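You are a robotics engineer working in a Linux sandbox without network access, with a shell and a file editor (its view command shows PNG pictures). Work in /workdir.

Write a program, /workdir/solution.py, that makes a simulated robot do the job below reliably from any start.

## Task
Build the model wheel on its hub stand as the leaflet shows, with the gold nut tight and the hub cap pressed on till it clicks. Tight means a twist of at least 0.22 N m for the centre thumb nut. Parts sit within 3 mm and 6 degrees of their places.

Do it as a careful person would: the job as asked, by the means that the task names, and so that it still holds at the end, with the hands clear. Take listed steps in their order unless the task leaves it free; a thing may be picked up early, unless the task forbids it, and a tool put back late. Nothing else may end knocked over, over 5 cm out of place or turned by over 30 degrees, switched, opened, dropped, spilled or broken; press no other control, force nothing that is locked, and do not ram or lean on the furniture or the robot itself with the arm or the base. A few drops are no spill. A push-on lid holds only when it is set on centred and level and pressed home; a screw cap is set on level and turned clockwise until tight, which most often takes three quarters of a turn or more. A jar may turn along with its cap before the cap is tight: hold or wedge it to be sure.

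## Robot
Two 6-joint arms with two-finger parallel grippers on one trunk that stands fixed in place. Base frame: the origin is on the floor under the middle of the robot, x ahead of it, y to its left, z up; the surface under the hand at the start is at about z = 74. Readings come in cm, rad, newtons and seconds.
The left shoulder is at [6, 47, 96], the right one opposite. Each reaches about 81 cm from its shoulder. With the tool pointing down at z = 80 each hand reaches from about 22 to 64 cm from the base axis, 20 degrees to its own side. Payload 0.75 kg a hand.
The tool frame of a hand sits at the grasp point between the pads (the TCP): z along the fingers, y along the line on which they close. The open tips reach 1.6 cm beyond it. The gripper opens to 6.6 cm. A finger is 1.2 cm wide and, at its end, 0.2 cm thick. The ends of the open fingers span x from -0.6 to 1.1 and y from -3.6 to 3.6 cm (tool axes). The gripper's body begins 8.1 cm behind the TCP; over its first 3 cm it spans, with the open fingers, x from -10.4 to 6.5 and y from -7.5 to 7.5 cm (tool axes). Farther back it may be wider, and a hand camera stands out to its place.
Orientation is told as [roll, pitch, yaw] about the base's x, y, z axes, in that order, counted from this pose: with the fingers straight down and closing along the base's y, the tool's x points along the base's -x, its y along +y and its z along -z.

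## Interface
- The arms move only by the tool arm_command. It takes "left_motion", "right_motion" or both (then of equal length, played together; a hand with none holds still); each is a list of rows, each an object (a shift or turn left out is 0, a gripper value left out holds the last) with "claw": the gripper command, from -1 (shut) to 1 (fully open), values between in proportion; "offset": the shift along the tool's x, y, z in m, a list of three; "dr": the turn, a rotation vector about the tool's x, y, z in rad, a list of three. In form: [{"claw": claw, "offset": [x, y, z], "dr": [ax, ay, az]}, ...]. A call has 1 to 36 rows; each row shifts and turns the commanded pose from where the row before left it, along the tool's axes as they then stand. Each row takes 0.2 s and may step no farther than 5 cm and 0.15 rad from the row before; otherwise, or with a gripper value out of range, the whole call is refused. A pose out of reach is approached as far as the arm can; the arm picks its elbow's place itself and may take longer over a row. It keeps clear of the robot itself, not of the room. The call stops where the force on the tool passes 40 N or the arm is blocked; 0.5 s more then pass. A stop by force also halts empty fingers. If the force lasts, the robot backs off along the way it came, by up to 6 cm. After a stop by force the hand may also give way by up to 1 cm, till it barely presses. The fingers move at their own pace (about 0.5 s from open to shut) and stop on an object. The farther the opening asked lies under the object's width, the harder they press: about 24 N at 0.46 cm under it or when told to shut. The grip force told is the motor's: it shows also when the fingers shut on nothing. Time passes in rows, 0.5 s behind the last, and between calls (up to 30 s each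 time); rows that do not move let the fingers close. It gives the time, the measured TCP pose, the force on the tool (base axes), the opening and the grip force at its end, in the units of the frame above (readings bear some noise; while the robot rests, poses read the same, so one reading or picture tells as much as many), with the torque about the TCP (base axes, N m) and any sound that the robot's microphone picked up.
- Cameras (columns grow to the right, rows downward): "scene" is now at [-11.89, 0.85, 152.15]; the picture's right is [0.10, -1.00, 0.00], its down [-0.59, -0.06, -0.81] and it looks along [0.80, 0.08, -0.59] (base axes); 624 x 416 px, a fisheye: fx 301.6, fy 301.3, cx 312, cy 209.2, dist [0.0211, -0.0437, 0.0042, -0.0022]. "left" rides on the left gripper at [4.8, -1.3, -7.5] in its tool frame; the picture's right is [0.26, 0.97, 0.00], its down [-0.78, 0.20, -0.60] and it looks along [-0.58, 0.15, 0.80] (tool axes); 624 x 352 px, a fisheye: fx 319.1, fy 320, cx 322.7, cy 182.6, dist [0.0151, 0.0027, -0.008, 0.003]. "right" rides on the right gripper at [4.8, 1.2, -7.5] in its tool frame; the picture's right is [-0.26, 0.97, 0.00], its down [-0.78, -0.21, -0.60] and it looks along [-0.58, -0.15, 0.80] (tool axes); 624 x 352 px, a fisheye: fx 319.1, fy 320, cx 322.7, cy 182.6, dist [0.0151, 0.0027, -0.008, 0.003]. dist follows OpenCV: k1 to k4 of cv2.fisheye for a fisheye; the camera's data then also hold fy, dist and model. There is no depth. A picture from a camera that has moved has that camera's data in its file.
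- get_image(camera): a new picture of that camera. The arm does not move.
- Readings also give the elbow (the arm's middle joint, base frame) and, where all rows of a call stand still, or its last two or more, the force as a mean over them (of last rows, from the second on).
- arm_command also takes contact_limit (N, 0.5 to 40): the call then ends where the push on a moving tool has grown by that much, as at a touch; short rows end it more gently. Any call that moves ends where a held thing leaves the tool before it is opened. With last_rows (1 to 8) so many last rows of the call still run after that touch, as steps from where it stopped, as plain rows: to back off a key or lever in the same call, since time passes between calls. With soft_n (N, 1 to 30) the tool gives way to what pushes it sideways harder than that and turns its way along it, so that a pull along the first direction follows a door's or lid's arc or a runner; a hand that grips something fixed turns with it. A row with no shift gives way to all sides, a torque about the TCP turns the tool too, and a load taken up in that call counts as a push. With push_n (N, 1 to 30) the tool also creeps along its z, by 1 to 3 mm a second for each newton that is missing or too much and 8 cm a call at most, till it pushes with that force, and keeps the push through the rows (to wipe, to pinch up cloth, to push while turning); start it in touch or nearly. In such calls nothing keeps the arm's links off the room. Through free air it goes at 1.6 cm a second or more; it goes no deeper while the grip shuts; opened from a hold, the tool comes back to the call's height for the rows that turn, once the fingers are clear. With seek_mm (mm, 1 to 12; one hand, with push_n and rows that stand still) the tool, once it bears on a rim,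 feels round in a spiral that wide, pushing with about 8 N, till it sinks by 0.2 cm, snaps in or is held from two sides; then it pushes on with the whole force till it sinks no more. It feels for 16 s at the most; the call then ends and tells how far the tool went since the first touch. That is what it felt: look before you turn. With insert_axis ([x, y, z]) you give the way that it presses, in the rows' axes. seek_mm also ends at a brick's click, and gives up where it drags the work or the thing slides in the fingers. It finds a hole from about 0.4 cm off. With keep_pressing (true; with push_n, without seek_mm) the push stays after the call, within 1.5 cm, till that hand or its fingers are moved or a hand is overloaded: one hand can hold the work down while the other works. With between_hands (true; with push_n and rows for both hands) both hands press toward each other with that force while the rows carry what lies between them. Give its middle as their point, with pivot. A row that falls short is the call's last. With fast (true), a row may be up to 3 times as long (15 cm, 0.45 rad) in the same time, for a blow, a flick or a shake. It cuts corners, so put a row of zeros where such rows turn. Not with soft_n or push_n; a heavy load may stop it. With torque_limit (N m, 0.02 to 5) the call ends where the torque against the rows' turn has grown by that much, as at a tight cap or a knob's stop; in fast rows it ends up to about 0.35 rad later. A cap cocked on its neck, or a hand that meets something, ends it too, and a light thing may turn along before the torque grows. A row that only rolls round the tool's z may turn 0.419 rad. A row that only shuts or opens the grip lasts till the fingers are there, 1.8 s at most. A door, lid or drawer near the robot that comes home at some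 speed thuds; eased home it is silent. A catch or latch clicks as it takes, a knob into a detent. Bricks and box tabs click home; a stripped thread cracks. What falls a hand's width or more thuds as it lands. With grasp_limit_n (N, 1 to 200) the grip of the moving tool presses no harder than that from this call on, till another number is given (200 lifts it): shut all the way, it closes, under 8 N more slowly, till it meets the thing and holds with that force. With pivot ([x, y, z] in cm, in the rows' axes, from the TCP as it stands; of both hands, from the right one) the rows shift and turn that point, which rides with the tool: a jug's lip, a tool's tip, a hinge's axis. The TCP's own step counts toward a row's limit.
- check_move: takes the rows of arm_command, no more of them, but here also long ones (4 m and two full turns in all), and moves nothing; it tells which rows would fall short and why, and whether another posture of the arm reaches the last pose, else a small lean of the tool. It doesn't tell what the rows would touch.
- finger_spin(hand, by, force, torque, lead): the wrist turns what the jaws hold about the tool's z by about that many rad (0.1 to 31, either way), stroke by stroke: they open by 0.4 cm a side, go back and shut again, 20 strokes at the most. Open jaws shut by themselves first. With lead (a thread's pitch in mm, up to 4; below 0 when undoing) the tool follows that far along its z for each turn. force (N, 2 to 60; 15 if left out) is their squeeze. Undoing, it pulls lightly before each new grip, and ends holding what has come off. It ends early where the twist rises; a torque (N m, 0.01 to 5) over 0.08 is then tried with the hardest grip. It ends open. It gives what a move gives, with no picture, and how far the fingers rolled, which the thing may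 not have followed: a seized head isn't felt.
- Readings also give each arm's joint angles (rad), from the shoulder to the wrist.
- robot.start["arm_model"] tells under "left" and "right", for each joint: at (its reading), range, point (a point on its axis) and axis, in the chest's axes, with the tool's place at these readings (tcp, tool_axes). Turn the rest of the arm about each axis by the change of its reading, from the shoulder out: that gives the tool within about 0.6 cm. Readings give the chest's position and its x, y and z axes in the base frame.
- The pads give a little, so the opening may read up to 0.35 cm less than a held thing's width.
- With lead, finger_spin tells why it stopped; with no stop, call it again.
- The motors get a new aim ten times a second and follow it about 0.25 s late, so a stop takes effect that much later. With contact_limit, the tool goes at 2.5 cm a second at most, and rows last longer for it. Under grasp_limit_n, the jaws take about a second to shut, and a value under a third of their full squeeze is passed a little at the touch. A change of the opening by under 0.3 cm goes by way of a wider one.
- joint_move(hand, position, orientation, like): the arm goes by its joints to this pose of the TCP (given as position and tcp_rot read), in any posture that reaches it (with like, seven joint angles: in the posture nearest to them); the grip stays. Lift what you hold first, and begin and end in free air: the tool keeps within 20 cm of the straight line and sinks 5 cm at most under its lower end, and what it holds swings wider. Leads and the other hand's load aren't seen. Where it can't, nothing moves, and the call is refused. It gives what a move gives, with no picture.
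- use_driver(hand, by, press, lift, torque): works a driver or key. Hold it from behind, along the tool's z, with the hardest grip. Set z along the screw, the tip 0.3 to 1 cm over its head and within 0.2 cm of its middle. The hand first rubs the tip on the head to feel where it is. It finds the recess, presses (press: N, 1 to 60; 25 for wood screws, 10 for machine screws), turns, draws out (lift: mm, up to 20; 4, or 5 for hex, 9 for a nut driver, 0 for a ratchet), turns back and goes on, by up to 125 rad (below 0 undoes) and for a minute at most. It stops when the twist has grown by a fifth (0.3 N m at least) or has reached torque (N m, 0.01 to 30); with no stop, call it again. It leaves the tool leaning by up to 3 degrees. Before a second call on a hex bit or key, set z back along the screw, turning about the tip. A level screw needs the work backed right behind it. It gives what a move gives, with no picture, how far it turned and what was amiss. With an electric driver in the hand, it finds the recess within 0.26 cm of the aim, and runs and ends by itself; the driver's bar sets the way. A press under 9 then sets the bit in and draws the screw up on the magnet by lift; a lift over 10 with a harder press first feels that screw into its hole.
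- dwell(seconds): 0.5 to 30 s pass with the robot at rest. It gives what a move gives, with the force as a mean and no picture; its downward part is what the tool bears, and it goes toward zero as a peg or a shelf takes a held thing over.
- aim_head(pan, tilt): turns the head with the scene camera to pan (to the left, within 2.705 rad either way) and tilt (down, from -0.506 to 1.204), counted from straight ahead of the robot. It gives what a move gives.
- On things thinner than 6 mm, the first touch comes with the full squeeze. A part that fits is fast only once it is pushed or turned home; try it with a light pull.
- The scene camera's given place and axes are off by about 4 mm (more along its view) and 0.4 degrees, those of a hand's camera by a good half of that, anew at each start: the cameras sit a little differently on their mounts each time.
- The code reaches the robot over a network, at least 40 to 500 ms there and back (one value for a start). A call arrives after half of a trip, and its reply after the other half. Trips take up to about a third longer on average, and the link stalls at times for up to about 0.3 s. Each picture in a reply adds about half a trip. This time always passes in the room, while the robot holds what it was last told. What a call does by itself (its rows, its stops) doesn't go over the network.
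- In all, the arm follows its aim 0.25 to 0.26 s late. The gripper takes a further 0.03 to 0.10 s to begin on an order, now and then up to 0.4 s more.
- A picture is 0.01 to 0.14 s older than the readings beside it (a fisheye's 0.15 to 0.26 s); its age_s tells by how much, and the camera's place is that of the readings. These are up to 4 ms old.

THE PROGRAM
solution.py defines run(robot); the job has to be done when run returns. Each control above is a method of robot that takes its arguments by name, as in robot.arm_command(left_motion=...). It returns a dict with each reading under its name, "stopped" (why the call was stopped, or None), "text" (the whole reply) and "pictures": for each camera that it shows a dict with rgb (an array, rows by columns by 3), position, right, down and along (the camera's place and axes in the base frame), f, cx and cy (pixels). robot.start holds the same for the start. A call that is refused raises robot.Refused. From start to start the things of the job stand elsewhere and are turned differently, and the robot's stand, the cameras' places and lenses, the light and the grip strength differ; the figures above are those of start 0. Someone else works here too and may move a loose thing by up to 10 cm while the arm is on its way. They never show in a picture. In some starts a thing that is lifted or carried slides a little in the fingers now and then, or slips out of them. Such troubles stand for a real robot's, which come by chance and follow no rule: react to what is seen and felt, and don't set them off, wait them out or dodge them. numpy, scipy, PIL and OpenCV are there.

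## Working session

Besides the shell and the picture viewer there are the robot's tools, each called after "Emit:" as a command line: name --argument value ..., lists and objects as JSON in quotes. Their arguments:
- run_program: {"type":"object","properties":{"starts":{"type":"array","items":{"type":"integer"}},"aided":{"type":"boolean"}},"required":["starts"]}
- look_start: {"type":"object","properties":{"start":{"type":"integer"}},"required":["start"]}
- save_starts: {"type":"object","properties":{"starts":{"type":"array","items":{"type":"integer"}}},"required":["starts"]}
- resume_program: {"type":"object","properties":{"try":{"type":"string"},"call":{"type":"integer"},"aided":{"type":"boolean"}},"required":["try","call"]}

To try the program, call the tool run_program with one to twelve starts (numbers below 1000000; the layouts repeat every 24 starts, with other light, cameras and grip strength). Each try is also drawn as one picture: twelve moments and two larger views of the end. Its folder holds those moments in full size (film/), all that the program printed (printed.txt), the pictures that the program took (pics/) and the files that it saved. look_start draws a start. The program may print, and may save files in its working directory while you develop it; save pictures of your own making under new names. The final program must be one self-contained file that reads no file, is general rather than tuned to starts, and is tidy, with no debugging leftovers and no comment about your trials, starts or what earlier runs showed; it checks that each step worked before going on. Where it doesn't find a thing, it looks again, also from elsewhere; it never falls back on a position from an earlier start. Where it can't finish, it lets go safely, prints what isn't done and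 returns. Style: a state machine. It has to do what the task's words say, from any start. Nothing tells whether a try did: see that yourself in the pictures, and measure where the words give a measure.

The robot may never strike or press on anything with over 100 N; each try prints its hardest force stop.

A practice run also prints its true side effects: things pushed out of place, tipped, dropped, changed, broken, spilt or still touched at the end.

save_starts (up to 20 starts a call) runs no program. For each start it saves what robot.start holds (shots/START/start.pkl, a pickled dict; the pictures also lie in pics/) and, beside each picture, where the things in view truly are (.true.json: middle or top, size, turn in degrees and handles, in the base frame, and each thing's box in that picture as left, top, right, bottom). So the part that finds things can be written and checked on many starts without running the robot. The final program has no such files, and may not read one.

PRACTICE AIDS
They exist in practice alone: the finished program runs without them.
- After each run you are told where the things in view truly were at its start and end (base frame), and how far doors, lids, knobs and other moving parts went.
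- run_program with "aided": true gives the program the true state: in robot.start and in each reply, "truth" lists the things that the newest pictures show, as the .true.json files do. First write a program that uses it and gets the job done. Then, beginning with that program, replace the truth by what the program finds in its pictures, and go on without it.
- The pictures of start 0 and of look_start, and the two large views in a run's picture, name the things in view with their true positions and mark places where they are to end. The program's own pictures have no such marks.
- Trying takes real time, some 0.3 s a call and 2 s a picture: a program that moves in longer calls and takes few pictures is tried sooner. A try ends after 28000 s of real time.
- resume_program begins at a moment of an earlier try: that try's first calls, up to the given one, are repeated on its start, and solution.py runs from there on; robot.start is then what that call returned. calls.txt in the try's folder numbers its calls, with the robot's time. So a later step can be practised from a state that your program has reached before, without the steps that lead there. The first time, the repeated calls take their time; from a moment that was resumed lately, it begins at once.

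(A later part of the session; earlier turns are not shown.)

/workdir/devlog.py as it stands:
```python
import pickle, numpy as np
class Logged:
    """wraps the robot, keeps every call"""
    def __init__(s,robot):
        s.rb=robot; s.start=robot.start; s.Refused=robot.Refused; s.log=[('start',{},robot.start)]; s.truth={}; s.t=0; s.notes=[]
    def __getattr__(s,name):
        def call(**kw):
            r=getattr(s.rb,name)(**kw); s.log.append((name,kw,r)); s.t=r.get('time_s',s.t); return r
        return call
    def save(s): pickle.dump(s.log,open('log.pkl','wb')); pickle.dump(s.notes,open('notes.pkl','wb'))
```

```bash
cd /workdir && cat src/c_world.py
```

```text
# ---------------------------------------------------------------------------------------- world model

ARM_ERRORS = dict(joints=[0.01, 0.008, 0.01, 0.035, 0.025, 0.03], sag=[1e-4, 0.006, 0.01, 0.02, 0.02, 1e-4],
                  base=sigmas(0.004, 0.2), play=sigmas(0.003, 0.05), mount=sigmas(0.003, [0.22, 0.2, 0.25]))

# A thing may have shifted by sigma along the axes of frame, or have made one of the jumps in that frame. That is
# tried if at least the fewest of its marks are shown and its merit is under content, and has to gain the margin.
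Doubt = namedtuple("Doubt", "name sigma frame jumps margin content fewest", defaults=(np.eye(4), (), 0.1, 0.8, 0))


class Body:
    """A thing whose pose is kept relative to its parent: the room (None), a hand or another thing."""

    def __init__(self, kind, local, parent, block):
        self.kind, self.shape, self.local, self.parent, self.block = kind, SHAPES[kind], local, parent, block
        self.sure = False
        self.shown = 0  # how many of its marks the last view should have shown
        self.seen = 0.0  # from 0 to 1, how well that view bore them out


class World:
    """A Kalman filter over the things' poses and the errors of the arms and cameras."""

    def __init__(self, start):
        self.blocks, self.errors, self.covariance = {}, np.zeros(0), np.zeros((0, 0))
        self.bodies, self.joints, self.openings, self.mounts, self.pictured = {}, {}, {}, {}, {}
        self.whites = dict.fromkeys(HANDS + ("scene",))
        self.leaflet, self.latched = None, False
        self.mishaps = {hand: [] for hand in HANDS}
        self.new_block("scene", sigmas(0.008, [0.35, 0.35, 0.5]))
        self.read(start)
        for hand in HANDS:
            for name, sigma in ARM_ERRORS.items():
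                self.new_block((hand, name), sigma)
            camera = View(hand, start["pictures"][hand], None).told
            self.mounts[hand] = inverse(forward(hand, self.joints[hand])) @ camera

    def copy(self):
        other = copy.copy(self)
        other.blocks, other.errors, other.covariance = dict(self.blocks), self.errors.copy(), self.covariance.copy()
        other.bodies = {name: copy.copy(body) for name, body in self.bodies.items()}
        return other

    def new_block(self, key, sigma):
        if key not in self.blocks:
            self.blocks[key] = slice(len(self.errors), len(self.errors) + 6)
            self.errors, self.covariance = np.pad(self.errors, (0, 6)), np.pad(self.covariance, (0, 6))
        block = self.blocks[key]
        self.covariance[block] = self.covariance[:, block] = self.errors[block] = 0
        self.covariance[block, block] = np.diag(np.square(sigma))
        return block

    def read(self, reply):
        for hand in HANDS:
            turn = Rotation.from_euler("xyz", reply[hand + "_tcp_rot"]).as_matrix()
            self.joints[hand] = joints_for(hand, pose(turn, reply[hand + "_position"]) @ FINGERS_DOWN)
            self.openings[hand] = reply[hand + "_width"]
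        heard = str(reply.get("heard"))
        self.latched = "pop" not in heard and (self.latched or "snap" in heard or "click" in heard)

    def put(self, name, kind, T, sigma, parent=None):
        """Starts afresh on a thing that has the pose T in the room and rides with parent."""
        body = self.bodies[name] = Body(kind, inverse(self.pose(parent)) @ T, parent, self.new_block(name, np.zeros(6)))
        self.loosen(name, sigma, shift(*body.shape.middle))
        return body

    def loosen(self, name, sigma, frame=np.eye(4)):
        """Adds doubt along the axes of a frame that is given relative to the thing."""
        block, spread = self.blocks[name], adjoint(frame) * sigma
        if name in self.bodies and not self.bodies[name].shape.period:
            spread[2] = 0
        self.covariance[block, block] += spread @ spread.T

    def held(self, hand):
        return next((name for name, body in self.bodies.items() if body.parent == hand), None)

    def family(self, name):
        """A thing and all that rides on it."""
        riders = [other for other, body in self.bodies.items() if body.parent == name]
        return [name] + [member for rider in riders for member in self.family(rider)]

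    def tool_frame(self, hand, q=None):
        """The tool's true pose at these readings, and its twist for each error of the filter."""
        q = self.joints[hand] if q is None else q
        error = {name: self.errors[self.blocks[hand, name]] for name in ARM_ERRORS}
        frames = chain(hand, q)
        axes = np.array([T[:3, k] for T, k in zip(frames, (2, 1, 1, 2, 1, 2))])
        origins = np.array([T[:3, 3] for T in frames])
        weights = ((2, 0.9, origins[2]), (4, 0.5, origins[4]), (6, 0.8, (origins[4] + origins[6]) / 2))
        load = sum(mass * np.cross(at - origins[:6], axes)[:, 2] * (np.arange(6) < carried) for carried, mass, at in weights) / 50
        shoulder = shift(*SHOULDER[hand])
        T = (shoulder @ twisted(error["base"]) @ inverse(shoulder)
             @ forward(hand, q + error["joints"] + error["sag"] * load) @ twisted(error["play"]))
        screws = np.c_[axes, np.cross(origins[:6], axes)].T
        J = np.zeros((6, len(self.errors)))
        for name, columns in dict(joints=screws, sag=screws * load, base=adjoint(shoulder), play=adjoint(T)).items():
            J[:, self.blocks[hand, name]] = columns
        return T, J

    def tool(self, hand, q=None):
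        return self.tool_frame(hand, q)[0]

    def postures(self, hand, tools):
        """About the joint readings at which the tool truly has each of these poses."""
        shoulder = shift(*SHOULDER[hand])
        base = shoulder @ twisted(self.errors[self.blocks[hand, "base"]]) @ inverse(shoulder)
        return joints_for(hand, inverse(base) @ tools) - self.errors[self.blocks[hand, "joints"]]

    def readings_for(self, hand, T):
        """The joint readings at which the tool truly has the pose T."""
        aim = q = self.postures(hand, T)
        for _ in range(3):
            q = q + wrap(aim - self.postures(hand, self.tool(hand, q)))
        return q

    def frame(self, name):
        if name is None:
            return np.eye(4), np.zeros((6, len(self.errors)))
        if name in HANDS:
            return self.tool_frame(name)
        body = self.bodies[name]
        T, J = self.frame(body.parent)
        T = T @ body.local
        J[:, body.block] += adjoint(T)
        return T, J

    def pose(self, name):
        return self.frame(name)[0]

    def middle(self, name):
        return apply(self.pose(name), self.bodies[name].shape.middle)

    def mount(self, hand):
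        return self.mounts[hand] @ twisted(self.errors[self.blocks[hand, "mount"]])

    def camera_frame(self, view):
        if view.camera in HANDS:
            T, J = self.tool_frame(view.camera, view.joints)
            T, block = T @ self.mount(view.camera), self.blocks[view.camera, "mount"]
        else:
            block = self.blocks["scene"]
            T, J = view.told @ twisted(self.errors[block]), self.frame(None)[1]
        J[:, block] += adjoint(T)
        return T, J

    def attach(self, name, parent):
        """Lets a thing ride with another parent from now on."""
        body = self.bodies[name]
        (T, J), (parent_T, parent_J) = self.frame(name), self.frame(parent)
        change = np.eye(len(self.errors))
        change[body.block] = adjoint(inverse(T)) @ (J - parent_J)
        self.covariance = change @ self.covariance @ change.T
        body.local, body.parent = inverse(parent_T) @ T, parent

    def correct(self, A, H, b, noise):
        """Takes in normal equations H, b on the quantities A x, which bear noise of their own."""
        spread = self.covariance @ A.T
        gain = spread @ np.linalg.inv(np.eye(len(A)) + H @ (A @ spread + np.diag(noise)))
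        self.errors = self.errors + gain @ b
        self.covariance = self.covariance - gain @ H @ spread.T
        self.covariance = (self.covariance + self.covariance.T) / 2
        for body in self.bodies.values():
            body.local = body.local @ twisted(self.errors[body.block])
            self.errors[body.block] = 0

    def view(self, camera, picture):
        """Wraps a new picture. A hand's play is drawn anew as far as the hand has moved since its last one."""
        view = View(camera, picture, self.whites[camera])
        if camera in HANDS:
            told = view.told @ inverse(self.mounts[camera])
            view.joints = self.joints[camera] = joints_for(camera, told)
            moved = twist_of(inverse(self.pictured.get(camera, told)) @ told)
            kept, block = 0.85 * np.exp(-norm(moved[:3]) / 0.5 - norm(moved[3:]) / 10), self.blocks[camera, "play"]
            self.errors[block] *= kept
            self.covariance[block] *= kept
            self.covariance[:, block] *= kept
            self.loosen((camera, "play"), np.sqrt(1 - kept ** 2) * ARM_ERRORS["play"])
            self.pictured[camera] = told
        view.pose = self.camera_frame(view)[0]
        if camera in HANDS:
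            view.cover_fingers(self.tool(camera), self.openings[camera])
        if "mat" in self.bodies:
            self.balance(view)
        return view

    def balance(self, view):
        """Takes the mat's colour in this view as the standard for hues."""
        grid = np.stack(np.meshgrid(*[np.arange(2 - half, half - 1, 1.0) for half in MAT_HALF], [1.2]), -1).reshape(-1, 3)
        points = apply(self.pose("mat"), grid)
        points = points[view.shows(view.pixels(points))]
        for shape, T in self.solids(without=["mat"]):
            points = points[~shape.hides(apply(inverse(T), view.eye), apply(inverse(T), points))]
        if len(points) > 60:
            colours = view.colours(view.pixels(points))
            greenness = colours[:, 1] / (colours[:, 0] + colours[:, 2] + 1)
            self.whites[view.camera] = np.median(colours[greenness >= np.percentile(greenness, 20)], 0)
        view.white = self.whites["scene"] if self.whites[view.camera] is None else self.whites[view.camera]

    def solids(self, without=()):
        return [(body.shape, self.pose(name)) for name, body in self.bodies.items() if name not in without]

    def track(self, view, doubted=None):
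        """Corrects the model by a view, and notes for each thing how much of it is shown and how well it is seen."""
        for body in self.bodies.values():
            body.seen, body.shown = 0.0, 0
        names = sorted(self.bodies, key=lambda name: (-self.bodies[name].shape.radius, name))
        bodies, frames = [self.bodies[name] for name in names], [self.frame(name) for name in names]
        shapes, hand = [body.shape for body in bodies], view.camera
        apart = [names.index(name) for name in self.family(doubted)] if doubted else []
        anchors = [k for k, body in enumerate(bodies) if body.sure and body.parent not in HANDS and k not in apart]
        groups = [anchors, apart] + [[k] for k in range(len(names)) if k not in anchors + apart]
        if hand in HANDS and self.openings[hand] > 4 and not self.held(hand):
            groups.insert(0, [len(names)])
            shapes.append(finger_ends(self.openings[hand]))
            frames.append(self.tool_frame(hand))
        view.pose, camera_J = self.camera_frame(view)
        A = np.concatenate([adjoint(inverse(T)) @ (J - camera_J) for T, J in frames])
        noise = np.concatenate([sigmas(0.02 / shape.radius, 0.012) ** 2 for shape in shapes])
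        fit = Fit([T for T, _ in frames], A @ self.covariance @ A.T + np.diag(noise))

        def marks_of(k):
            if k == len(names):
                return Marks(view, shapes[k], fit.posed(k), masked=False)
            others = [(shapes[i], fit.posed(i)) for i, name in enumerate(names) if i != k and name != "mat"]
            return Marks(view, shapes[k], fit.posed(k), others, 5 if names[k] == "mat" else 3)

        found = []
        for group in groups:
            marks = {k: m for k in group for m in [marks_of(k)] if len(m) >= FEWEST_MARKS}
            if marks:
                fit.capture(marks)
                found += marks
        marks = {k: marks_of(k) for k in found}
        for k, agreement in fit.finish(marks).items():
            if k < len(names):
                bodies[k].seen, bodies[k].shown = agreement, len(marks[k])
        self.correct(A, fit.H, fit.b, noise)
        view.pose = self.camera_frame(view)[0]

    def agreement(self, name):
        """How well the last view bore out a thing with all that rides on it, and by how many marks."""
        bodies = [self.bodies[member] for member in self.family(name)]
        count = sum(body.shown for body in bodies)
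        return sum(body.seen * body.shown for body in bodies) / max(count, 1), count

    def merit(self, view, name):
        """The agreement of a thing just tracked; for a small part, its tone and relief count as well."""
        body, T = self.bodies[name], self.pose(name)
        marks = Marks(view, body.shape, T, self.solids(["mat", name])) if body.shown and body.kind not in CIRCLES else ()
        return (body.seen + marks.scan(3).likelihood(T)) / 2 if len(marks) else self.agreement(name)[0]

    def track_doubting(self, view, doubts):
        """Tracks as usual, unless the view fits clearly better with a thing shifted as one of the doubts allows."""
        before = self.copy()
        self.track(view, doubts[-1].name if doubts and doubts[-1].name != "stand" else None)
        for doubt in doubts:
            start, merit, count = before, self.merit(view, doubt.name), self.agreement(doubt.name)[1]
            trials = [(share, np.eye(4), doubt.content) for share in (0.35, 1.0)]
            for share, jump, content in trials + [(0.5, jump, doubt.content - 0.1) for jump in doubt.jumps]:
                if merit < content and count >= doubt.fewest:
                    prior = start.copy()
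                    body = prior.bodies[doubt.name]
                    body.local = body.local @ doubt.frame @ jump @ inverse(doubt.frame)
                    prior.loosen(doubt.name, share * doubt.sigma, doubt.frame)
                    rival = prior.copy()
                    rival.track(view, doubt.name)
                    rivalry = rival.merit(view, doubt.name)
                    swing = angle_between(rival.bodies[doubt.name].local[:3, 2], start.bodies[doubt.name].local[:3, 2])
                    if rivalry > merit + doubt.margin + 0.2 * swing:
                        before, merit = prior, rivalry
                        self.errors, self.covariance, self.bodies = rival.errors, rival.covariance, rival.bodies
            view.pose = self.camera_frame(view)[0]

    def over_mat(self, points):
        """How far points lie inside the mat's outline."""
        return np.min(MAT_HALF - abs(apply(inverse(self.pose("mat")), points)[..., :2]), -1)

    def from_wall(self, points):
        return apply(inverse(self.pose("mat")), points)[..., 1] - WALL_Y if "mat" in self.bodies else np.inf
```

```bash
cd /workdir && cat src/d_plan.py src/e_arm.py
```

```text
# ------------------------------------------------------------------------------------------- planning

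MAX_OPENING = 6.6
PAD = np.array([0.42, 0.0, 1.1])
OPEN_HAND = hand_points(MAX_OPENING)
HOVER = 3.5
ANY_TURN = np.radians(np.arange(0, 360, 15))

# What each part sits on, where, and at which turns about the axle. Entry is the height over its seat at which
# it first meets something that it has to fit; rest is where lowering ends: the fingers don't fit between tyre
# and rim, the nut stops on its thread and the cap on its catch. Patience is the tries made by sight alone.
# A view speaks for the part's being home as far as its merit is over fair.
Seat = namedtuple("Seat", "base place turns entry rest patience fair", defaults=[0.32])
SEATS = dict(
    disc=Seat("stand", shift(z=2.16), ANY_TURN, 2.95, 0.0, 1),
    caliper=Seat("stand", shift(4.95, 0, 1.15), [TAB_ANGLE], 1.05, 0.0, 2),
    rim=Seat("stand", shift(z=1.76), FIFTH * np.arange(5), 1.7, 0.0, 4),
    tyre=Seat("stand", shift(z=2.13), ANY_TURN, 3.25, 1.45, 5),
    spacer=Seat("stand", shift(z=5.18), ANY_TURN, 3.25, 0.0, 1),
    nut=Seat("stand", shift(z=6.07), ANY_TURN, 2.35, 1.17, 0),
    insert=Seat("rim", shift(5.1, 0, 2.4), FIFTH * (np.arange(5) + 0.5), 1.3, 0.0, 2, fair=0.47),
    cap=Seat("stand", shift(z=7.45), ANY_TURN, 0.97, 0.17, 2, fair=0.2))
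WHEEL_RADIUS = 9.2

# Ways to pinch a part: tool poses in the part's frame, the widths there, and costs.
Grasps = namedtuple("Grasps", "tools widths costs")


def pinches(*kinds):
    pitches = np.radians(np.arange(-180, 180, 7.5))
    tools, widths, costs = [], [], []
    for frames, width, heights, cost in kinds:
        for frame in frames:
            for rank, height in enumerate(heights):
                for flip in (0, PI):
                    tools.append(frame @ shift(z=height) @ rz(flip) @ ry(pitches) @ FINGERS_DOWN @ shift(*-PAD))
                    widths += [width] * len(pitches)
                    costs.append(cost + 0.15 * rank + 0.6 * np.minimum(pitches ** 2, 1.5))
    return Grasps(np.concatenate(tools), np.array(widths), np.concatenate(costs))


# Ways to come at a pinch: how much wider the fingers are open, costs, and their skew (about the upright, toward level).
APPROACHES = np.array([(1.8, 0, 0, 0), (0.9, 0.5, 0, 0), (1.8, 1.5, 0, 0.3), (2.0, 2.5, 0.35, 0), (2.0, 2.5, -0.35, 0),
                       (2.4, 5, 0.6, 0), (2.4, 5, -0.6, 0)])
ACROSS = rz(ANY_TURN[:12])
GRASPS = dict(
    disc=pinches((ACROSS, 4.76, (1.1, 1.3), 0)),
    caliper=pinches(([shift(0.55)], 2.78, (1.3, 1.7, 0.9), 0), ([shift(0.95)], 2.78, (1.7, 2.0, 1.2), 1.5),
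                    ([rz(PI / 2)], 2.47, (2.0,), 2)),
    rim=pinches((rz(FIFTH * (np.arange(5) + 0.5)) @ shift(6.58) @ rz(PI / 2), 0.75, (1.8, 2.4), 0)),
    tyre=pinches((rz(ANY_TURN) @ shift(8.17) @ rz(PI / 2), 2.05, (2.45, 2.65), 0)),
    spacer=pinches((ACROSS, 3.6, (0.52, 0.7, 0.9), 0)),
    nut=pinches((ACROSS[1::2], 3.42, (0.85, 0.65, 1.05), 0), (ACROSS[::2], 3.48, (0.85, 0.65), 0.5)),
    insert=pinches(([shift(0.15)], 0.6, (1.38, 1.6), 0), ([rz(PI / 2)], 2.85, (0.55, 0.3, 0.72), 2),
                   ([shift(0.4, y, 0.41) @ rx(PI / 2) for y in (-1.7, 1.7)], 0.82, (0.0,), 2)),
    cap=pinches((ACROSS, 2.5, (0.62, 0.85, 0.4), 0)))

# The target is a seat (relative to the seat's base) if the plan is final, and otherwise a spot in the room.
# The fingers come with the opening and turned by skew, by which they twist the part round as they shut.
Plan = namedtuple("Plan", "cost hand grasp width target final opening skew", defaults=(None,) * 7)
NO_PLAN = Plan(np.inf)

# A way to work the nut: the tool's pose in the nut's frame, and the turns about the axle between which it swings.
Stroke = namedtuple("Stroke", "cost hand grasp first last", defaults=(None,) * 4)


def cheapest(plans):
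    return min(plans, key=lambda plan: plan.cost, default=NO_PLAN)


def from_deck(points):
    return np.hypot(np.maximum(points[..., 0] - DECK_X, 0), np.maximum(points[..., 2] - DECK_Z, 0))


def gaps(world, tools, points, without=(), doubt=0.3):
    """How far points that ride on each of the tool poses stay from things; doubt is taken off for unsure ones."""
    points = apply(tools, points).astype(np.float32)
    gap = np.minimum(np.minimum(points[..., 2] - TABLE_Z, from_deck(points) - 1), world.from_wall(points) - 2)
    if world.leaflet is not None:
        gap = np.minimum(gap, LEAFLET.distance(apply(inverse(world.leaflet), points)))
    for name, body in world.bodies.items():
        T = world.pose(name)
        corners = apply(T, body.shape.corners)
        near = np.all((points > corners.min(0) - 3) & (points < corners.max(0) + 3), -1)
        if name not in without and near.any():
            gap[near] = np.minimum(gap[near], body.shape.distance(apply(inverse(T), points[near])) - doubt * (not body.sure))
    return gap


def crowding(world, tools, opening, without=(), leeway=0.0):
    """A cost for the hand's nearness to things as it comes in along its fingers; infinite where it would touch."""
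    points = hand_points(opening)
    margins = 0.04 + 0.06 * (FINGERTIP[2] - points[:, 2])
    cost = np.zeros(len(tools))
    for back in (0, 0.8, 1.8, HOVER):
        free = np.isfinite(cost)
        if free.any():
            slack = gaps(world, tools[free] @ shift(z=-back), points, without) - margins
            cost[free] += np.where(slack.min(1) < -leeway, np.inf, 0.5 * np.sum(np.maximum(0.4 - slack, 0) ** 2, 1))
    return cost


def reaching(world, hand, tools):
    """The postures for tool poses and their cost, which is higher near those at which something went wrong."""
    q = world.postures(hand, tools)
    cost = strain(q) + sum(3.0 * (abs(q - mishap).max(-1) < 0.15) for mishap in world.mishaps[hand])
    low = np.isfinite(cost) & (from_deck(tools[..., :3, 3] - 11 * tools[..., :3, 2]) < 15)
    cost[low] += np.where(from_deck(apply(forward(hand, q[low]), OPEN_HAND)).min(-1) > 1.9, 0, np.inf)
    return q, np.where(world.from_wall(tools[..., :3, 3] - HAND_LENGTH * tools[..., :3, 2]) > 7, cost, np.inf)


def effort(world, hand, tools, rise=2.0):
    """The cost of reaching tool poses, of backing away from them, and of standing higher."""
    joints, costs = zip(*[reaching(world, hand, T) for T in (tools, tools @ shift(z=-HOVER), shift(z=rise) @ tools)])
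    smooth = np.all([abs(q - joints[0]).max(-1) < 1.0 for q in joints], 0)
    return np.where(smooth, np.max(costs, 0), np.inf)


def skewed(tools, skew):
    """Tool poses turned about their pads: about the upright, and so that the fingers shut more nearly level."""
    turn, levelling = skew
    pads = np.zeros_like(tools) + np.eye(4)
    pads[..., 3] = tools @ np.r_[PAD, 1]
    roll = np.clip(np.arctan2(tools[..., 2, 1], -tools[..., 2, 2]), -levelling, levelling)
    return pads @ rz(turn) @ inverse(pads) @ tools @ shift(*PAD) @ rx(roll) @ shift(*-PAD)


def judged(costs, limit, judge, widths=0.0):
    """Adds judge(indices, width) to the lowest costs, and rules the others out."""
    chosen, widths = np.argsort(costs)[:limit], np.broadcast_to(widths, len(costs))
    chosen = chosen[np.isfinite(costs[chosen])]
    result = np.full(len(costs), np.inf)
    for width in np.unique(widths[chosen]):
        i = chosen[widths[chosen] == width]
        result[i] = costs[i] + judge(i, width)
    return result


def clear_height(kind):
    """How far over its seat a part is free of the stand."""
    seat = SEATS[kind]
    return AXLE_TOP + 1 - seat.place[2, 3] if kind in ("disc", "rim") else seat.entry + 1.2


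class Planner:
    """Finds the best way to get one part onto the stand, if need be by way of a free spot on the mat."""

    def __init__(self, world, name, turns, leeway=0.0):
        self.world, self.name, self.kind, self.leeway = world, name, world.bodies[name].kind, leeway
        self.grasps, self.seat = GRASPS[self.kind], SEATS[self.kind]
        self.targets = rz(np.array(turns)) @ self.seat.place
        self.fits = {hand: self.fitting(hand, self.grasps) for hand in HANDS}

    def crowding(self, tools, opening, without=()):
        return crowding(self.world, tools, opening, without, self.leeway)

    def fitting(self, hand, grasps):
        """For each grasp, the cost of fitting the part with it, and the best of its seats."""
        count, usable = len(self.targets), np.nonzero(grasps.tools[:, 2, 2] < -0.3)[0]
        table = np.full((len(grasps.tools), count), np.inf)
        if len(usable):
            low = self.seat.rest if self.kind == "tyre" else 0.0
            seats = self.world.pose(self.seat.base) @ shift(z=low) @ self.targets
            tools, widths = (seats @ grasps.tools[usable, None]).reshape(-1, 4, 4), np.repeat(grasps.widths[usable], count)
            _, first, copies = np.unique(tools.reshape(-1, 16).round(2) + 0.0, axis=0, return_index=True, return_inverse=True)
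            costs = judged(effort(self.world, hand, tools[first], clear_height(self.kind) - low), 700,
                           lambda i, width: self.crowding(tools[first[i]], width + 0.7, [self.name]), widths[first])
            table[usable] = costs[copies.ravel()].reshape(-1, count)
        return table.min(1), table.argmin(1)

    def picking(self, hand, extra):
        """For each grasp, the cost of taking the part where it lies plus extra, and the opening and skew to come with."""
        grasps, options = self.grasps, []
        ways = APPROACHES if SHAPES[self.kind].period > PI else APPROACHES[:2]
        openings = np.minimum(grasps.widths + ways[:, :1], MAX_OPENING)
        for widths, (_, cost, *skew) in zip(openings, ways):
            tools = skewed(self.world.pose(self.name) @ grasps.tools, skew)
            costs = np.where(tools[:, 2, 2] < -0.45, effort(self.world, hand, tools), np.inf) + 0.5 * tools[:, 2, 1] ** 2
            options.append(judged(costs + cost + grasps.costs + extra, 400, lambda i, width: self.crowding(tools[i], width), widths))
        best = np.argmin(options, 0)
        return np.min(options, 0), openings[best, np.arange(len(best))], ways[best, 2:]

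    def direct(self, hand):
        fit, seat = self.fits[hand]
        costs, openings, skews = self.picking(hand, fit)
        i = costs.argmin()
        return Plan(costs[i], hand, self.grasps.tools[i], self.grasps.widths[i], self.targets[seat[i]], True, openings[i], skews[i])

    def spots(self):
        """Upright poses on free parts of the mat away from the wheel, and what it would cost to go on from each."""
        world, shape = self.world, SHAPES[self.kind]
        reach = MAT_HALF - min(0.75 * shape.radius + 1, 8)
        grid = np.stack(np.meshgrid(*[np.linspace(-r, r, int(r / 1.2)) for r in reach], [MAT_Z - TABLE_Z]), -1)
        places = np.array([shift(*p) for p in apply(world.pose("mat"), grid.reshape(-1, 3))])
        ring = np.concatenate([at_height(polygon(shape.radius * r, 20), 1.0) for r in (0.1, 0.55, 1)])
        room = np.minimum(gaps(world, places, ring, ["mat", self.name]).min(1), 2.2)
        room = np.minimum(room, norm((places - world.pose("stand"))[:, :2, 3]) - WHEEL_RADIUS - shape.radius - 1)
        order = np.argsort(norm(places[:, :2, 3] - [30, 0]) - 8 * room)
        spots = (places[order[room[order] > 0.6][:24], None] @ rz(ANY_TURN[::2])).reshape(-1, 4, 4)
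        onward = np.full(len(spots), np.inf)
        for hand in HANDS:
            costs = self.fits[hand][0] + self.grasps.costs
            good = np.nonzero(np.isfinite(costs) & (self.grasps.tools[:, 2, 2] < -0.78))[0]
            good = good[np.argsort(costs[good])[:120]]
            if len(good):
                onward = np.minimum(onward, (effort(world, hand, spots[:, None] @ self.grasps.tools[good]) + costs[good]).min(1))
        return spots, onward

    def setting_down(self, hand, grasp, width, spots, onward, most_lean):
        """Puts a part held by this grasp down as near to upright as the hand can, where going on is cheap."""
        shape, plans = SHAPES[self.kind], []
        axis = unit(np.cross(grasp[:3, 2], -UP) + 0.02 * grasp[:3, 1])
        leans = angle_between(grasp[:3, 2], -UP) - np.array([0.9, 0.78, 0.66])
        for lean in [0.0, *leans[(leans > 0) & (leans < most_lean)]] if len(spots) else []:
            tipped = twisted(np.r_[axis * lean, 0, 0, 0])
            tipped[:3, 3] = -apply(tipped, shape.middle)
            tipped[2, 3] -= apply(tipped, shape.corners)[:, 2].min()
            tools = spots @ tipped @ grasp
            costs = judged(onward + 4 * lean + effort(self.world, hand, tools), 12,
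                           lambda k, _: self.crowding(tools[k], width + 0.7, [self.name]))
            plans.append(Plan(costs.min(), hand, grasp, width, spots[costs.argmin()] @ tipped, False))
        return cheapest(plans)

    def indirect(self, hand, spots, onward):
        grasps, tilt = self.grasps, angle_between(self.world.pose(self.name)[:3, 2], UP)
        costs, openings, skews = self.picking(hand, 2 + 3 * np.maximum(angle_between(grasps.tools[:, :3, 2], -UP) - 0.65, 0))
        best, most_lean = NO_PLAN, max(tilt - 0.5, 0.35 if self.kind == "caliper" else 0.7)
        for i in np.argsort(costs)[:40]:
            if costs[i] + onward.min(initial=np.inf) < best.cost:
                plan = self.setting_down(hand, grasps.tools[i], grasps.widths[i], spots, onward, most_lean)
                best = cheapest([best, plan._replace(cost=plan.cost + costs[i], opening=openings[i], skew=skews[i])])
        return best

    def aside(self):
        spots = self.spots()
        return cheapest([self.indirect(hand, *spots) for hand in HANDS])

    def best(self):
        plan = cheapest([self.direct(hand) for hand in HANDS])
        return plan if plan.cost < 3.0 else cheapest([plan, self.aside()])

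    def as_held(self, plan, final):
        """Mends a plan for the way the part really sits in the hand."""
        grasp = inverse(self.world.bodies[self.name].local)
        if final:
            costs, seat = self.fitting(plan.hand, Grasps(grasp[None], np.array([plan.width]), None))
            return plan._replace(cost=costs[0], grasp=grasp, target=self.targets[seat[0]], final=True)
        spots, onward = self.spots()
        return self.setting_down(plan.hand, grasp, plan.width, spots, np.minimum(onward, 20), PI)


def best_stroke(world, longest):
    """The way to turn the nut that best joins a long stroke, an easy posture and an upright hand."""
    angles, strokes = np.arange(0, 3.5 * PI, 0.05), [Stroke(np.inf)]
    nut = world.pose("stand") @ SEATS["nut"].place @ rz(angles)
    for hand in HANDS:
        for pitch in np.radians(np.arange(-45, 46, 7.5)):
            grasp = shift(z=0.75 + 0.2 * abs(pitch)) @ ry(pitch) @ FINGERS_DOWN @ shift(*-PAD)
            costs, steps = effort(world, hand, nut @ grasp, 1.5), np.diff(world.postures(hand, nut @ grasp), axis=0)
            for limit in (0.5, 0.8, 1.3):
                ends = np.nonzero(np.r_[True, (costs[1:] > limit) | (abs(steps).max(1) > 0.2), True])[0]
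                k = np.diff(ends).argmax()
                length = min(0.05 * (ends[k + 1] - ends[k] - 2), longest)
                if length > 0.85:
                    middle = (angles[ends[k]] + angles[ends[k + 1] - 1]) / 2
                    strokes.append(Stroke(4 / (length - 0.25) + 4 * abs(pitch) + 2 * limit, hand, grasp,
                                          middle + length / 2, middle - length / 2))
    return cheapest(strokes)


def viewpoint(world, hand, point, distance, earlier=(), without=()):
    """A tool pose whose camera sees the point between the open fingers, unlike from earlier eyes, and its cost."""
    eye = world.mount(hand)[:3, 3]
    turns = (rz(ANY_TURN)[:, None] @ ry(np.radians([-60, -45, -30, -15, 0, 15, 30, 45]))).reshape(-1, 4, 4)
    turns = np.concatenate([turns @ rz(roll) @ FINGERS_DOWN for roll in (0, PI / 2, -PI / 2)])
    ranges = distance + np.array([0, 5, 10])
    tools = np.concatenate([shift(*point) @ turns @ shift(*-(eye + r * unit(FINGERTIP - eye))) for r in ranges])
    (joints, costs), eyes = reaching(world, hand, tools), apply(tools, eye[None])[:, 0]
    costs += 0.25 * norm(joints - world.joints[hand]) + np.repeat([0, 0.6, 1.4], len(turns))
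    costs += 3 * np.maximum(angle_between(eyes - point, UP) - 0.55, 0) ** 2 + 0.5 * (1 + tools[:, 2, 2])
    for other in earlier:
        costs += 6 * np.maximum(0.55 - angle_between(eyes - point, other - point), 0)

    def judge(i, _):
        blocked = np.zeros(len(i))
        for shape, T in world.solids(["mat", *without]):
            blocked += shape.hides(apply(inverse(T), point), apply(inverse(T), eyes[i]))
        return 2 * blocked + np.where(gaps(world, tools[i], OPEN_HAND).min(1) < 2.5, np.inf, 0)

    costs = judged(costs, 150, judge)
    return tools[costs.argmin()], costs.min()
# ----------------------------------------------------------------------------------------------- arms

DEAD_BAND = np.array([0.3, 0.6, 1.0, 1.0, 1.0, 1.0]) / 1000


class Trouble(Exception):
    """A step didn't go as planned."""


class Stopped(Trouble):
    """A move ended before its last row."""


def friction(q):
    """By how much each joint's command leads its reading: the middle of that range, and its half width."""
    s = np.sin(q[1])
    middle = np.array([0, 4.7 - 20.8 * s, 14.9 * s - 7.6, 0, 6.2 - 13.9 * s, 0])
    return middle / 1000, np.array([2.2, 8 + 9.5 * abs(s), 5.6, 1.5, 1.5, 1.5]) / 1000


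def row_for(step):
    twist = twist_of(step)
    return dict(offset=(twist[3:] / 100).tolist(), dr=twist[:3].tolist())


def claw_for(opening):
    return float(np.clip(2 * opening / MAX_OPENING - 1, -1, 1))


def ease(share):
    share = np.clip(share, 0, 1)
    return share * share * (3 - 2 * share)


class Arm:
    """Moves one hand along paths of joint readings, leading each joint by its friction."""

    def __init__(self, robot, world, hand):
        self.robot, self.world, self.hand = robot, world, hand
        self.reply, self.goal = robot.start, self.joints
        self.forget()

    @property
    def joints(self):
        return self.world.joints[self.hand]

    @property
    def tool(self):
        return self.world.tool(self.hand)

    @property
    def opening(self):
        return self.world.openings[self.hand]

    @property
    def load(self):
        return self.world.held(self.hand)

    def forget(self):
        self.slip = np.zeros(6)
        self.aim = self.joints + friction(self.joints)[0]

    def send(self, rows, **options):
        for first in range(0, len(rows), 36):
            self.reply = self.robot.arm_command(**{self.hand + "_motion": rows[first:first + 36]}, **options)
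            self.world.read(self.reply)
            if self.reply["stopped"] or "offset" in rows[0] and "out of reach" in self.reply["text"]:
                self.forget()
                raise Stopped(f"the {self.hand} arm stopped: {self.reply['stopped'] or 'out of reach'}")

    def paced(self, path, speed):
        """Points of a path, one for each row, that start and end gently."""
        tools = forward(self.hand, path)
        turns = Rotation.from_matrix(np.swapaxes(tools[:-1, :3, :3], 1, 2) @ tools[1:, :3, :3]).magnitude()
        lengths = np.r_[0, np.cumsum(np.maximum(norm(np.diff(tools[:, :3, 3], axis=0)) / (0.2 * speed), turns / 0.135) + 1e-9)]
        count = int(np.ceil(lengths[-1] + 2.0))
        rates = np.minimum(1, np.minimum(np.arange(1, count + 1) / 2, np.arange(count, 0, -1) / 2.5))
        marks = np.cumsum(rates) / rates.sum() * lengths[-1]
        return np.stack([np.interp(marks, lengths, column) for column in path.T], 1)

    def follow(self, points, opening=None, delay=0.0, touching=False, **options):
        """Commands one row for each point. In free air, what is left of the error mends the believed command."""
        rows, last, self.goal = [], self.joints, points[-1]
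        for q in points:
            ahead = q - last
            last = q - np.where(ahead * self.slip < 0, np.clip(ahead, -DEAD_BAND, DEAD_BAND), 0)
            self.slip = np.clip(self.slip + (ahead - (q - last)) / 0.0008, -1, 1)
            middle, band = friction(q)
            aim = q + middle + band * self.slip
            A, B = forward(self.hand, self.aim), forward(self.hand, aim)
            step = twist_of(inverse(A) @ B)
            parts = int(max(norm(step[:3]) / 0.148, norm(step[3:]) / 4.9)) + 1
            for k in range(parts):
                rows.append(row_for(inverse(blend(A, B, k / parts)) @ blend(A, B, (k + 1) / parts)))
            self.aim = aim
        if opening is not None:
            rows[int(delay * len(rows))]["claw"] = claw_for(opening)
        self.send(rows + [{}], **options)
        if not touching:
            middle, band = friction(self.joints)
            self.slip = np.where(abs(self.slip) == 1, self.slip, np.clip((self.aim - self.joints - middle) / band, -1, 1))
            self.aim = self.joints + middle + band * self.slip

    def straight(self, start, T):
        """The path of readings that takes the tool from the readings start straight to the true pose T."""
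        A, B = forward(self.hand, start), forward(self.hand, self.world.readings_for(self.hand, T))
        path = joints_for(self.hand, np.array([blend(A, B, share) for share in np.linspace(0, 1, 13)]))
        if path[:, 2].min() < 0.15 or abs(np.diff(path, axis=0)).max() > 0.5:
            raise Trouble(f"the {self.hand} arm can't reach there")
        return path

    def line(self, T, speed=6.0, **options):
        self.follow(self.paced(self.straight(self.joints, T), speed), **options)

    def travel(self, T, opening=None, leave=None):
        """Goes to the true pose T, first straight to leave, then in as low an arch as keeps clear of everything."""
        world, load = self.world, self.load
        first = self.joints[None] if leave is None else self.straight(self.joints, leave)
        start, end = first[-1], world.readings_for(self.hand, T)
        points = hand_points(max(self.opening, opening or 0))
        if load:
            points = np.r_[points, apply(world.bodies[load].local, world.bodies[load].shape.probes)]
        shares = np.linspace(0, 1, 41)[:, None]
        best = None
        for rise, tuck in ((0, 0), (0.05, 0), (0.1, 0), (0.17, 0), (0.12, 0.3), (0.27, 0), (0.22, 0.5), (0.4, 0.3), (0.3, 0.9)):
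            onward = shares if rise == 0 else ease((shares - 0.05) / 0.9)
            arch = np.minimum(1, 4.5 * np.minimum(shares, 1 - shares)) * [0, -rise - tuck / 2, tuck, 0, rise - tuck / 2, 0]
            path = start + onward * (end - start) + arch
            path[:, 4] = np.clip(path[:, 4], min(0.35, start[4], end[4]), 2.1)
            tools = np.array([world.tool(self.hand, q) for q in path[::2]])
            gap = gaps(world, tools, points, [load]).min(1)
            away = [norm(apply(tools, points) - apply(tools[k], points)).max(1) for k in (0, -1)]
            wanted = np.minimum(2.5, np.minimum(gap[0] - 0.3 + 0.1 * away[0], gap[-1] - 0.3 + 0.1 * away[1]))
            slack = np.min(gap - wanted)
            if best is None or slack > best[0]:
                best = slack, path, gap.min() - min(gap[0], gap[-1], 0.6)
            if slack >= 0:
                break
        if best[2] < -0.3:
            raise Trouble(f"no free way for the {self.hand} arm")
        self.follow(self.paced(np.r_[first[:-1], best[1]], 16.0 if load else 21.0), opening, 0.4)

    def grip(self, opening, **options):
        self.send([dict(claw=claw_for(opening))], **options)

    def strain_toward(self, T):
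        """Shifts the command by the step from the tool to the pose T, whether or not the tool can follow."""
        step = inverse(self.tool) @ T
        self.aim = joints_for(self.hand, forward(self.hand, self.aim) @ step)
        self.send([row_for(step), {}, {}, {}])

    def resistance(self):
        """The torque about the upright with which the work resists a clockwise turn, read at the wrist's last joint."""
        return np.dot(self.reply[self.hand + "_wrist_torque"], forward(self.hand, self.joints)[:3, 2]) / self.tool[2, 2]

    def push(self, force, rows, **options):
        """Presses straight down with a force, and ends in a stop at a touch, which takes the push out of the command."""
        down = -self.tool[2, :3]
        with suppress(Stopped):
            self.send([{}] * rows, push_n=force, insert_axis=down.tolist(), **options)
            self.send([row_for(shift(*0.2 * down))] * 3, contact_limit=0.5)
        self.forget()

    def relax(self):
        """Takes the push out of a hand that touches something."""
        self.slip = np.zeros(6)
        self.follow([self.joints], touching=True)
```

```bash
cd /workdir && cat mont.py; cat dev.py; cat lg.sh; cat build.sh; python - <<'E'
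from PIL import Image
import glob
fs=sorted(glob.glob('runs/023_start107/pics/*.png'))
print([f.split('/')[-1] for f in fs[:22]])
sel=[f for f in fs if not f.split('/')[-1].startswith('000')][:12]
W,H=624,352
im=Image.new('RGB',(W*3,H*4))
for k,f in enumerate(sel):
    i=Image.open(f).resize((W,H)); im.paste(i,((k%3)*W,(k//3)*H))
im.save('v/a.png')
E
```

```text
import sys,pickle,cv2,numpy as np
run=sys.argv[1]; out=sys.argv[2]; cols=int(sys.argv[3]); sc=float(sys.argv[4]); ids=[int(a) for a in sys.argv[5:]]
L=pickle.load(open(f'runs/{run}/log.pkl','rb'))
ims=[]
for i in ids:
    for c,p in L[i][2]['pictures'].items():
        im=p['rgb'][:,:,::-1]
        if c!='scene': im=im[::-1,::-1]
        im=cv2.resize(im,None,fx=sc,fy=sc,interpolation=cv2.INTER_CUBIC)
        cv2.putText(im,str(i),(5,20),0,0.7,(0,255,255),2); ims.append(im)
H=max(i.shape[0] for i in ims); ims=[cv2.copyMakeBorder(i,0,H-i.shape[0],0,0,0) for i in ims]
while len(ims)%cols: ims.append(ims[0]*0)
cv2.imwrite(f'v/{out}.png',np.vstack([np.hstack(ims[k:k+cols]) for k in range(0,len(ims),cols)]))
# dev wrapper: logs everything, compares with truth when aided
from dv import *
from devlog import Logged
import wheel, traceback, builtins
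CAP=1500
DROPS={}; UNTIL=99; PATCH={}
exec(open('/workdir/devcfg.py').read())
STD=('left_','right_','time_s','chest','head','left joints','right joints','taken','stops so far')
class Dev(Job):
    def __init__(s,rb):
        super().__init__(rb); s.truth=[]; s.f=open('dev.txt','w'); s.said=0
    def p(s,*a): print('%d %.0f'%(len(s.robot.log)-1,s.robot.t),*a,file=s.f,flush=True)
    def extras(s):
        for i in range(s.said,len(s.robot.log)):
            for l in s.robot.log[i][2].get('text','').split('\n'):
                if i and l.strip() and not l.startswith(STD): print('   #%d'%i,l[:170],file=s.f,flush=True)
        s.said=len(s.robot.log)
    def terr(s,name):
        w=s.world
        if name not in w.bodies: return ''
        b=w.bodies[name]; m=w.middle(name); T=w.pose(name); out='%s %s seen %.2f shown %d tilt %.0f'%(b.kind,m,b.seen,b.shown,np.degrees(angle_between(T[:3,2],UP)))
        c=[t for t in s.truth if KIND.get(t['name'])==b.kind]
        if c:
            t=min(c,key=lambda t:norm(np.array(t['centre'])-m)); per=b.shape.period
            out+='/%.0f err %s'%(t['tilt'],m-t['centre'])+(' dyaw %.0f'%np.degrees(wrap(np.arctan2(T[1,0],T[0,0])-np.radians(t['yaw']),per)) if per else '')
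        return out
    def picture(s,c):
        v=super().picture(c); s.truth=s.robot.log[-1][2].get('truth') or []; s.pend=(len(s.robot.log)-1,c,v); return v
    def note(s):
        i,c,v=s.pend; w=s.world
        s.robot.notes.append((i,c,v.pose,v.white,b'',w.tool(c) if c in HANDS else None,w.openings.get(c),{n:(b.kind,w.pose(n),b.seen,b.shown) for n,b in w.bodies.items()}))
    def look(s,*a):
        v=super().look(*a); s.note(); s.extras(); x=''
        if s.name in s.world.bodies and s.body.kind in SEATS and s.seat.base in s.world.bodies:
            _,o,an=s.misfit(s.name)
            if norm(o[:2])<1.5: x=' off %s %.0f w %.2f wheel %.2f/%d'%(o,np.degrees(an),s.arm.opening,*s.world.agreement('stand'))
        s.p('    look',s.terr(s.name)+x); return v
    def add_missing(s,v):
        old=set(s.world.bodies); super().add_missing(v); s.note()
        for n in set(s.world.bodies)-old:
            if len(old)>2: s.p('    new',s.terr(n))
    def carry(s):
        k=s.body.kind; s.dropped=getattr(s,'dropped',Counter()); rnd=np.random.RandomState(int(s.robot.t*10))
        if k in DROPS and s.dropped[k]<DROPS[k][2] and s.plan.final and not s.failures[s.name]:
            s.dropped[k]+=1; a=s.arm; f=rnd.uniform(*DROPS[k][:2])
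            def send(rows,**o):
                del a.send; n=max(int(f*len(rows)),3); rows=rows[:n+3]; rows[n-2]['claw']=claw_for(a.opening+0.9); s.p('   DROP',k,'%.2f'%f)
                a.send(rows); a.forget(); raise Stopped('let go on purpose')
            a.send=send
        return super().carry()
    def advance(s,state):
        if state.__name__ in('prepare','screw','fit','search','review') :
            d={k:v for k,v in s.__dict__.items() if k not in('f','robot','pend','planner')}
            for a in s.arms.values(): a.robot=None
            sh={n:b.shape for n,b in s.world.bodies.items()}
            for b in s.world.bodies.values(): b.shape=None
            s.robot.states.append((len(s.robot.log)-1,state.__name__,pickle.dumps(d)))
            for n,b in s.world.bodies.items(): b.shape=sh[n]
            for a in s.arms.values(): a.robot=s.robot
        t=time.process_time(); nxt=super().advance(state); s.extras(); n=state.__name__; x=''
        if n in('prepare','make_way') and nxt==s.pick:
            P=s.plan; T=s.world.pose(s.name)@P.grasp; x='%s cost %.1f final %d open %.1f skew %s tilt %.0f pitch %.0f'%(P.hand,P.cost,P.final,P.opening,P.skew,np.degrees(angle_between(T[:3,2],-UP)),np.degrees(angle_between(P.grasp[:3,2],-UP)))
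        if n=='inspect': x=s.terr(s.name)
        if n in('take_nut','turn_nut','tighten'): x='w %.2f h %.2f turn %.2f'%(s.arm.opening,s.height,s.hand_turn())
        if n=='screw' and nxt==s.take_nut: x='%s pitch %.0f %.2f..%.2f'%(s.stroke.hand,np.degrees(angle_between(s.stroke.grasp[:3,2],-UP)),s.stroke.first,s.stroke.last)
        if n=='accept': x=s.terr(s.name)+' | '+s.terr('stand')
        if n=='pick': x='w %.2f'%s.arm.opening
        if n not in('choose',): s.p(n,s.name,x,'cpu %.1f'%(time.process_time()-t))
        return nxt
def restore(job,run,call):
    st=[x for x in pickle.load(open(f'/workdir/runs/{run}/states.pkl','rb')) if x[0]==call][0]
    job.__dict__.update(pickle.loads(st[2])); job.said=0
    for a in job.arms.values(): a.robot=job.robot
    for b in job.world.bodies.values(): b.shape=SHAPES[b.kind]
    if st[1] in('fit','screw'): job.planner=Planner(job.world,job.name,job.open_turns())
    return getattr(job,st[1])
def run(robot,resume=None):
    rb=Logged(robot); rb.states=[]
    if resume: rb.start=load(resume[0])[0][2]
    job=Dev(rb)
    wheel.print=lambda *a: (job.p('!!',*a),builtins.print(*a) if a[0].startswith(('Not','The')) else None)
    rec=wheel.recognise
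    def recognise(w,views,name):
        x=rec(w,views,name); job.p('    rec',x.kind,'%.2f'%x.score,'flat' if x.flat else 'tilt %.0f'%np.degrees(angle_between(x.pose[:3,2],UP))); return x
    wheel.recognise=recognise
    res=Arm.resistance
    def resistance(a):
        r=res(a); job.p('    twist %.3f turn %.3f w %.2f'%(r,job.hand_turn(),a.opening)); return r
    Arm.resistance=resistance
    try:
        state=restore(job,*resume) if resume else job.search
        job.__dict__.update(PATCH)
        while state:
            state=job.advance(state)
            if state and (rb.t>CAP or len(job.built)>=UNTIL or sum(job.setbacks.values())>14+2*len(DROPS)): job.p('!! capped'); print('capped'); break
    except Exception as e: job.p(traceback.format_exc()); print('failed',repr(e))
    finally: Arm.resistance=res; wheel.recognise=rec; rb.save(); pickle.dump(rb.states,open('states.pkl','wb'))
#!/bin/bash
# lg.sh run from to [all]
awk -v a=$2 -v b=$3 '{n=$1; sub("#","",n); if(n+0>=a && n+0<=b) print}' /workdir/runs/$1/dev.txt | sed 's/cpu.*//; s/; the commanded pose.*//; s/  */ /g; s/\[ /[/g' | if [ "$4" = all ]; then cat; else grep -v " look \| rec "; fi | grep -v "stops so far" | cut -c1-170
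#!/bin/bash
# joins src/*.py into wheel.py (dev) ; "build.sh final" also makes it solution.py
cd /workdir; first=1; for f in src/[a-z]_*.py; do [ $first = 1 ] || printf '\n\n'; first=0; cat $f; done > wheel.py
if [ "$1" = final ]; then cp wheel.py solution.py; fi
['000_left.png', '000_right.png', '000_scene.png', '005_scene.png', '008_right.png', '010_right.png', '014_left.png', '017_left.png', '025_left.png', '027_left.png', '035_left.png', '039_left.png', '049_left.png', '059_left.png', '068_left.png', '070_left.png', '078_left.png', '081_left.png', '085_left.png', '093_left.png', '096_left.png', '103_left.png']
```

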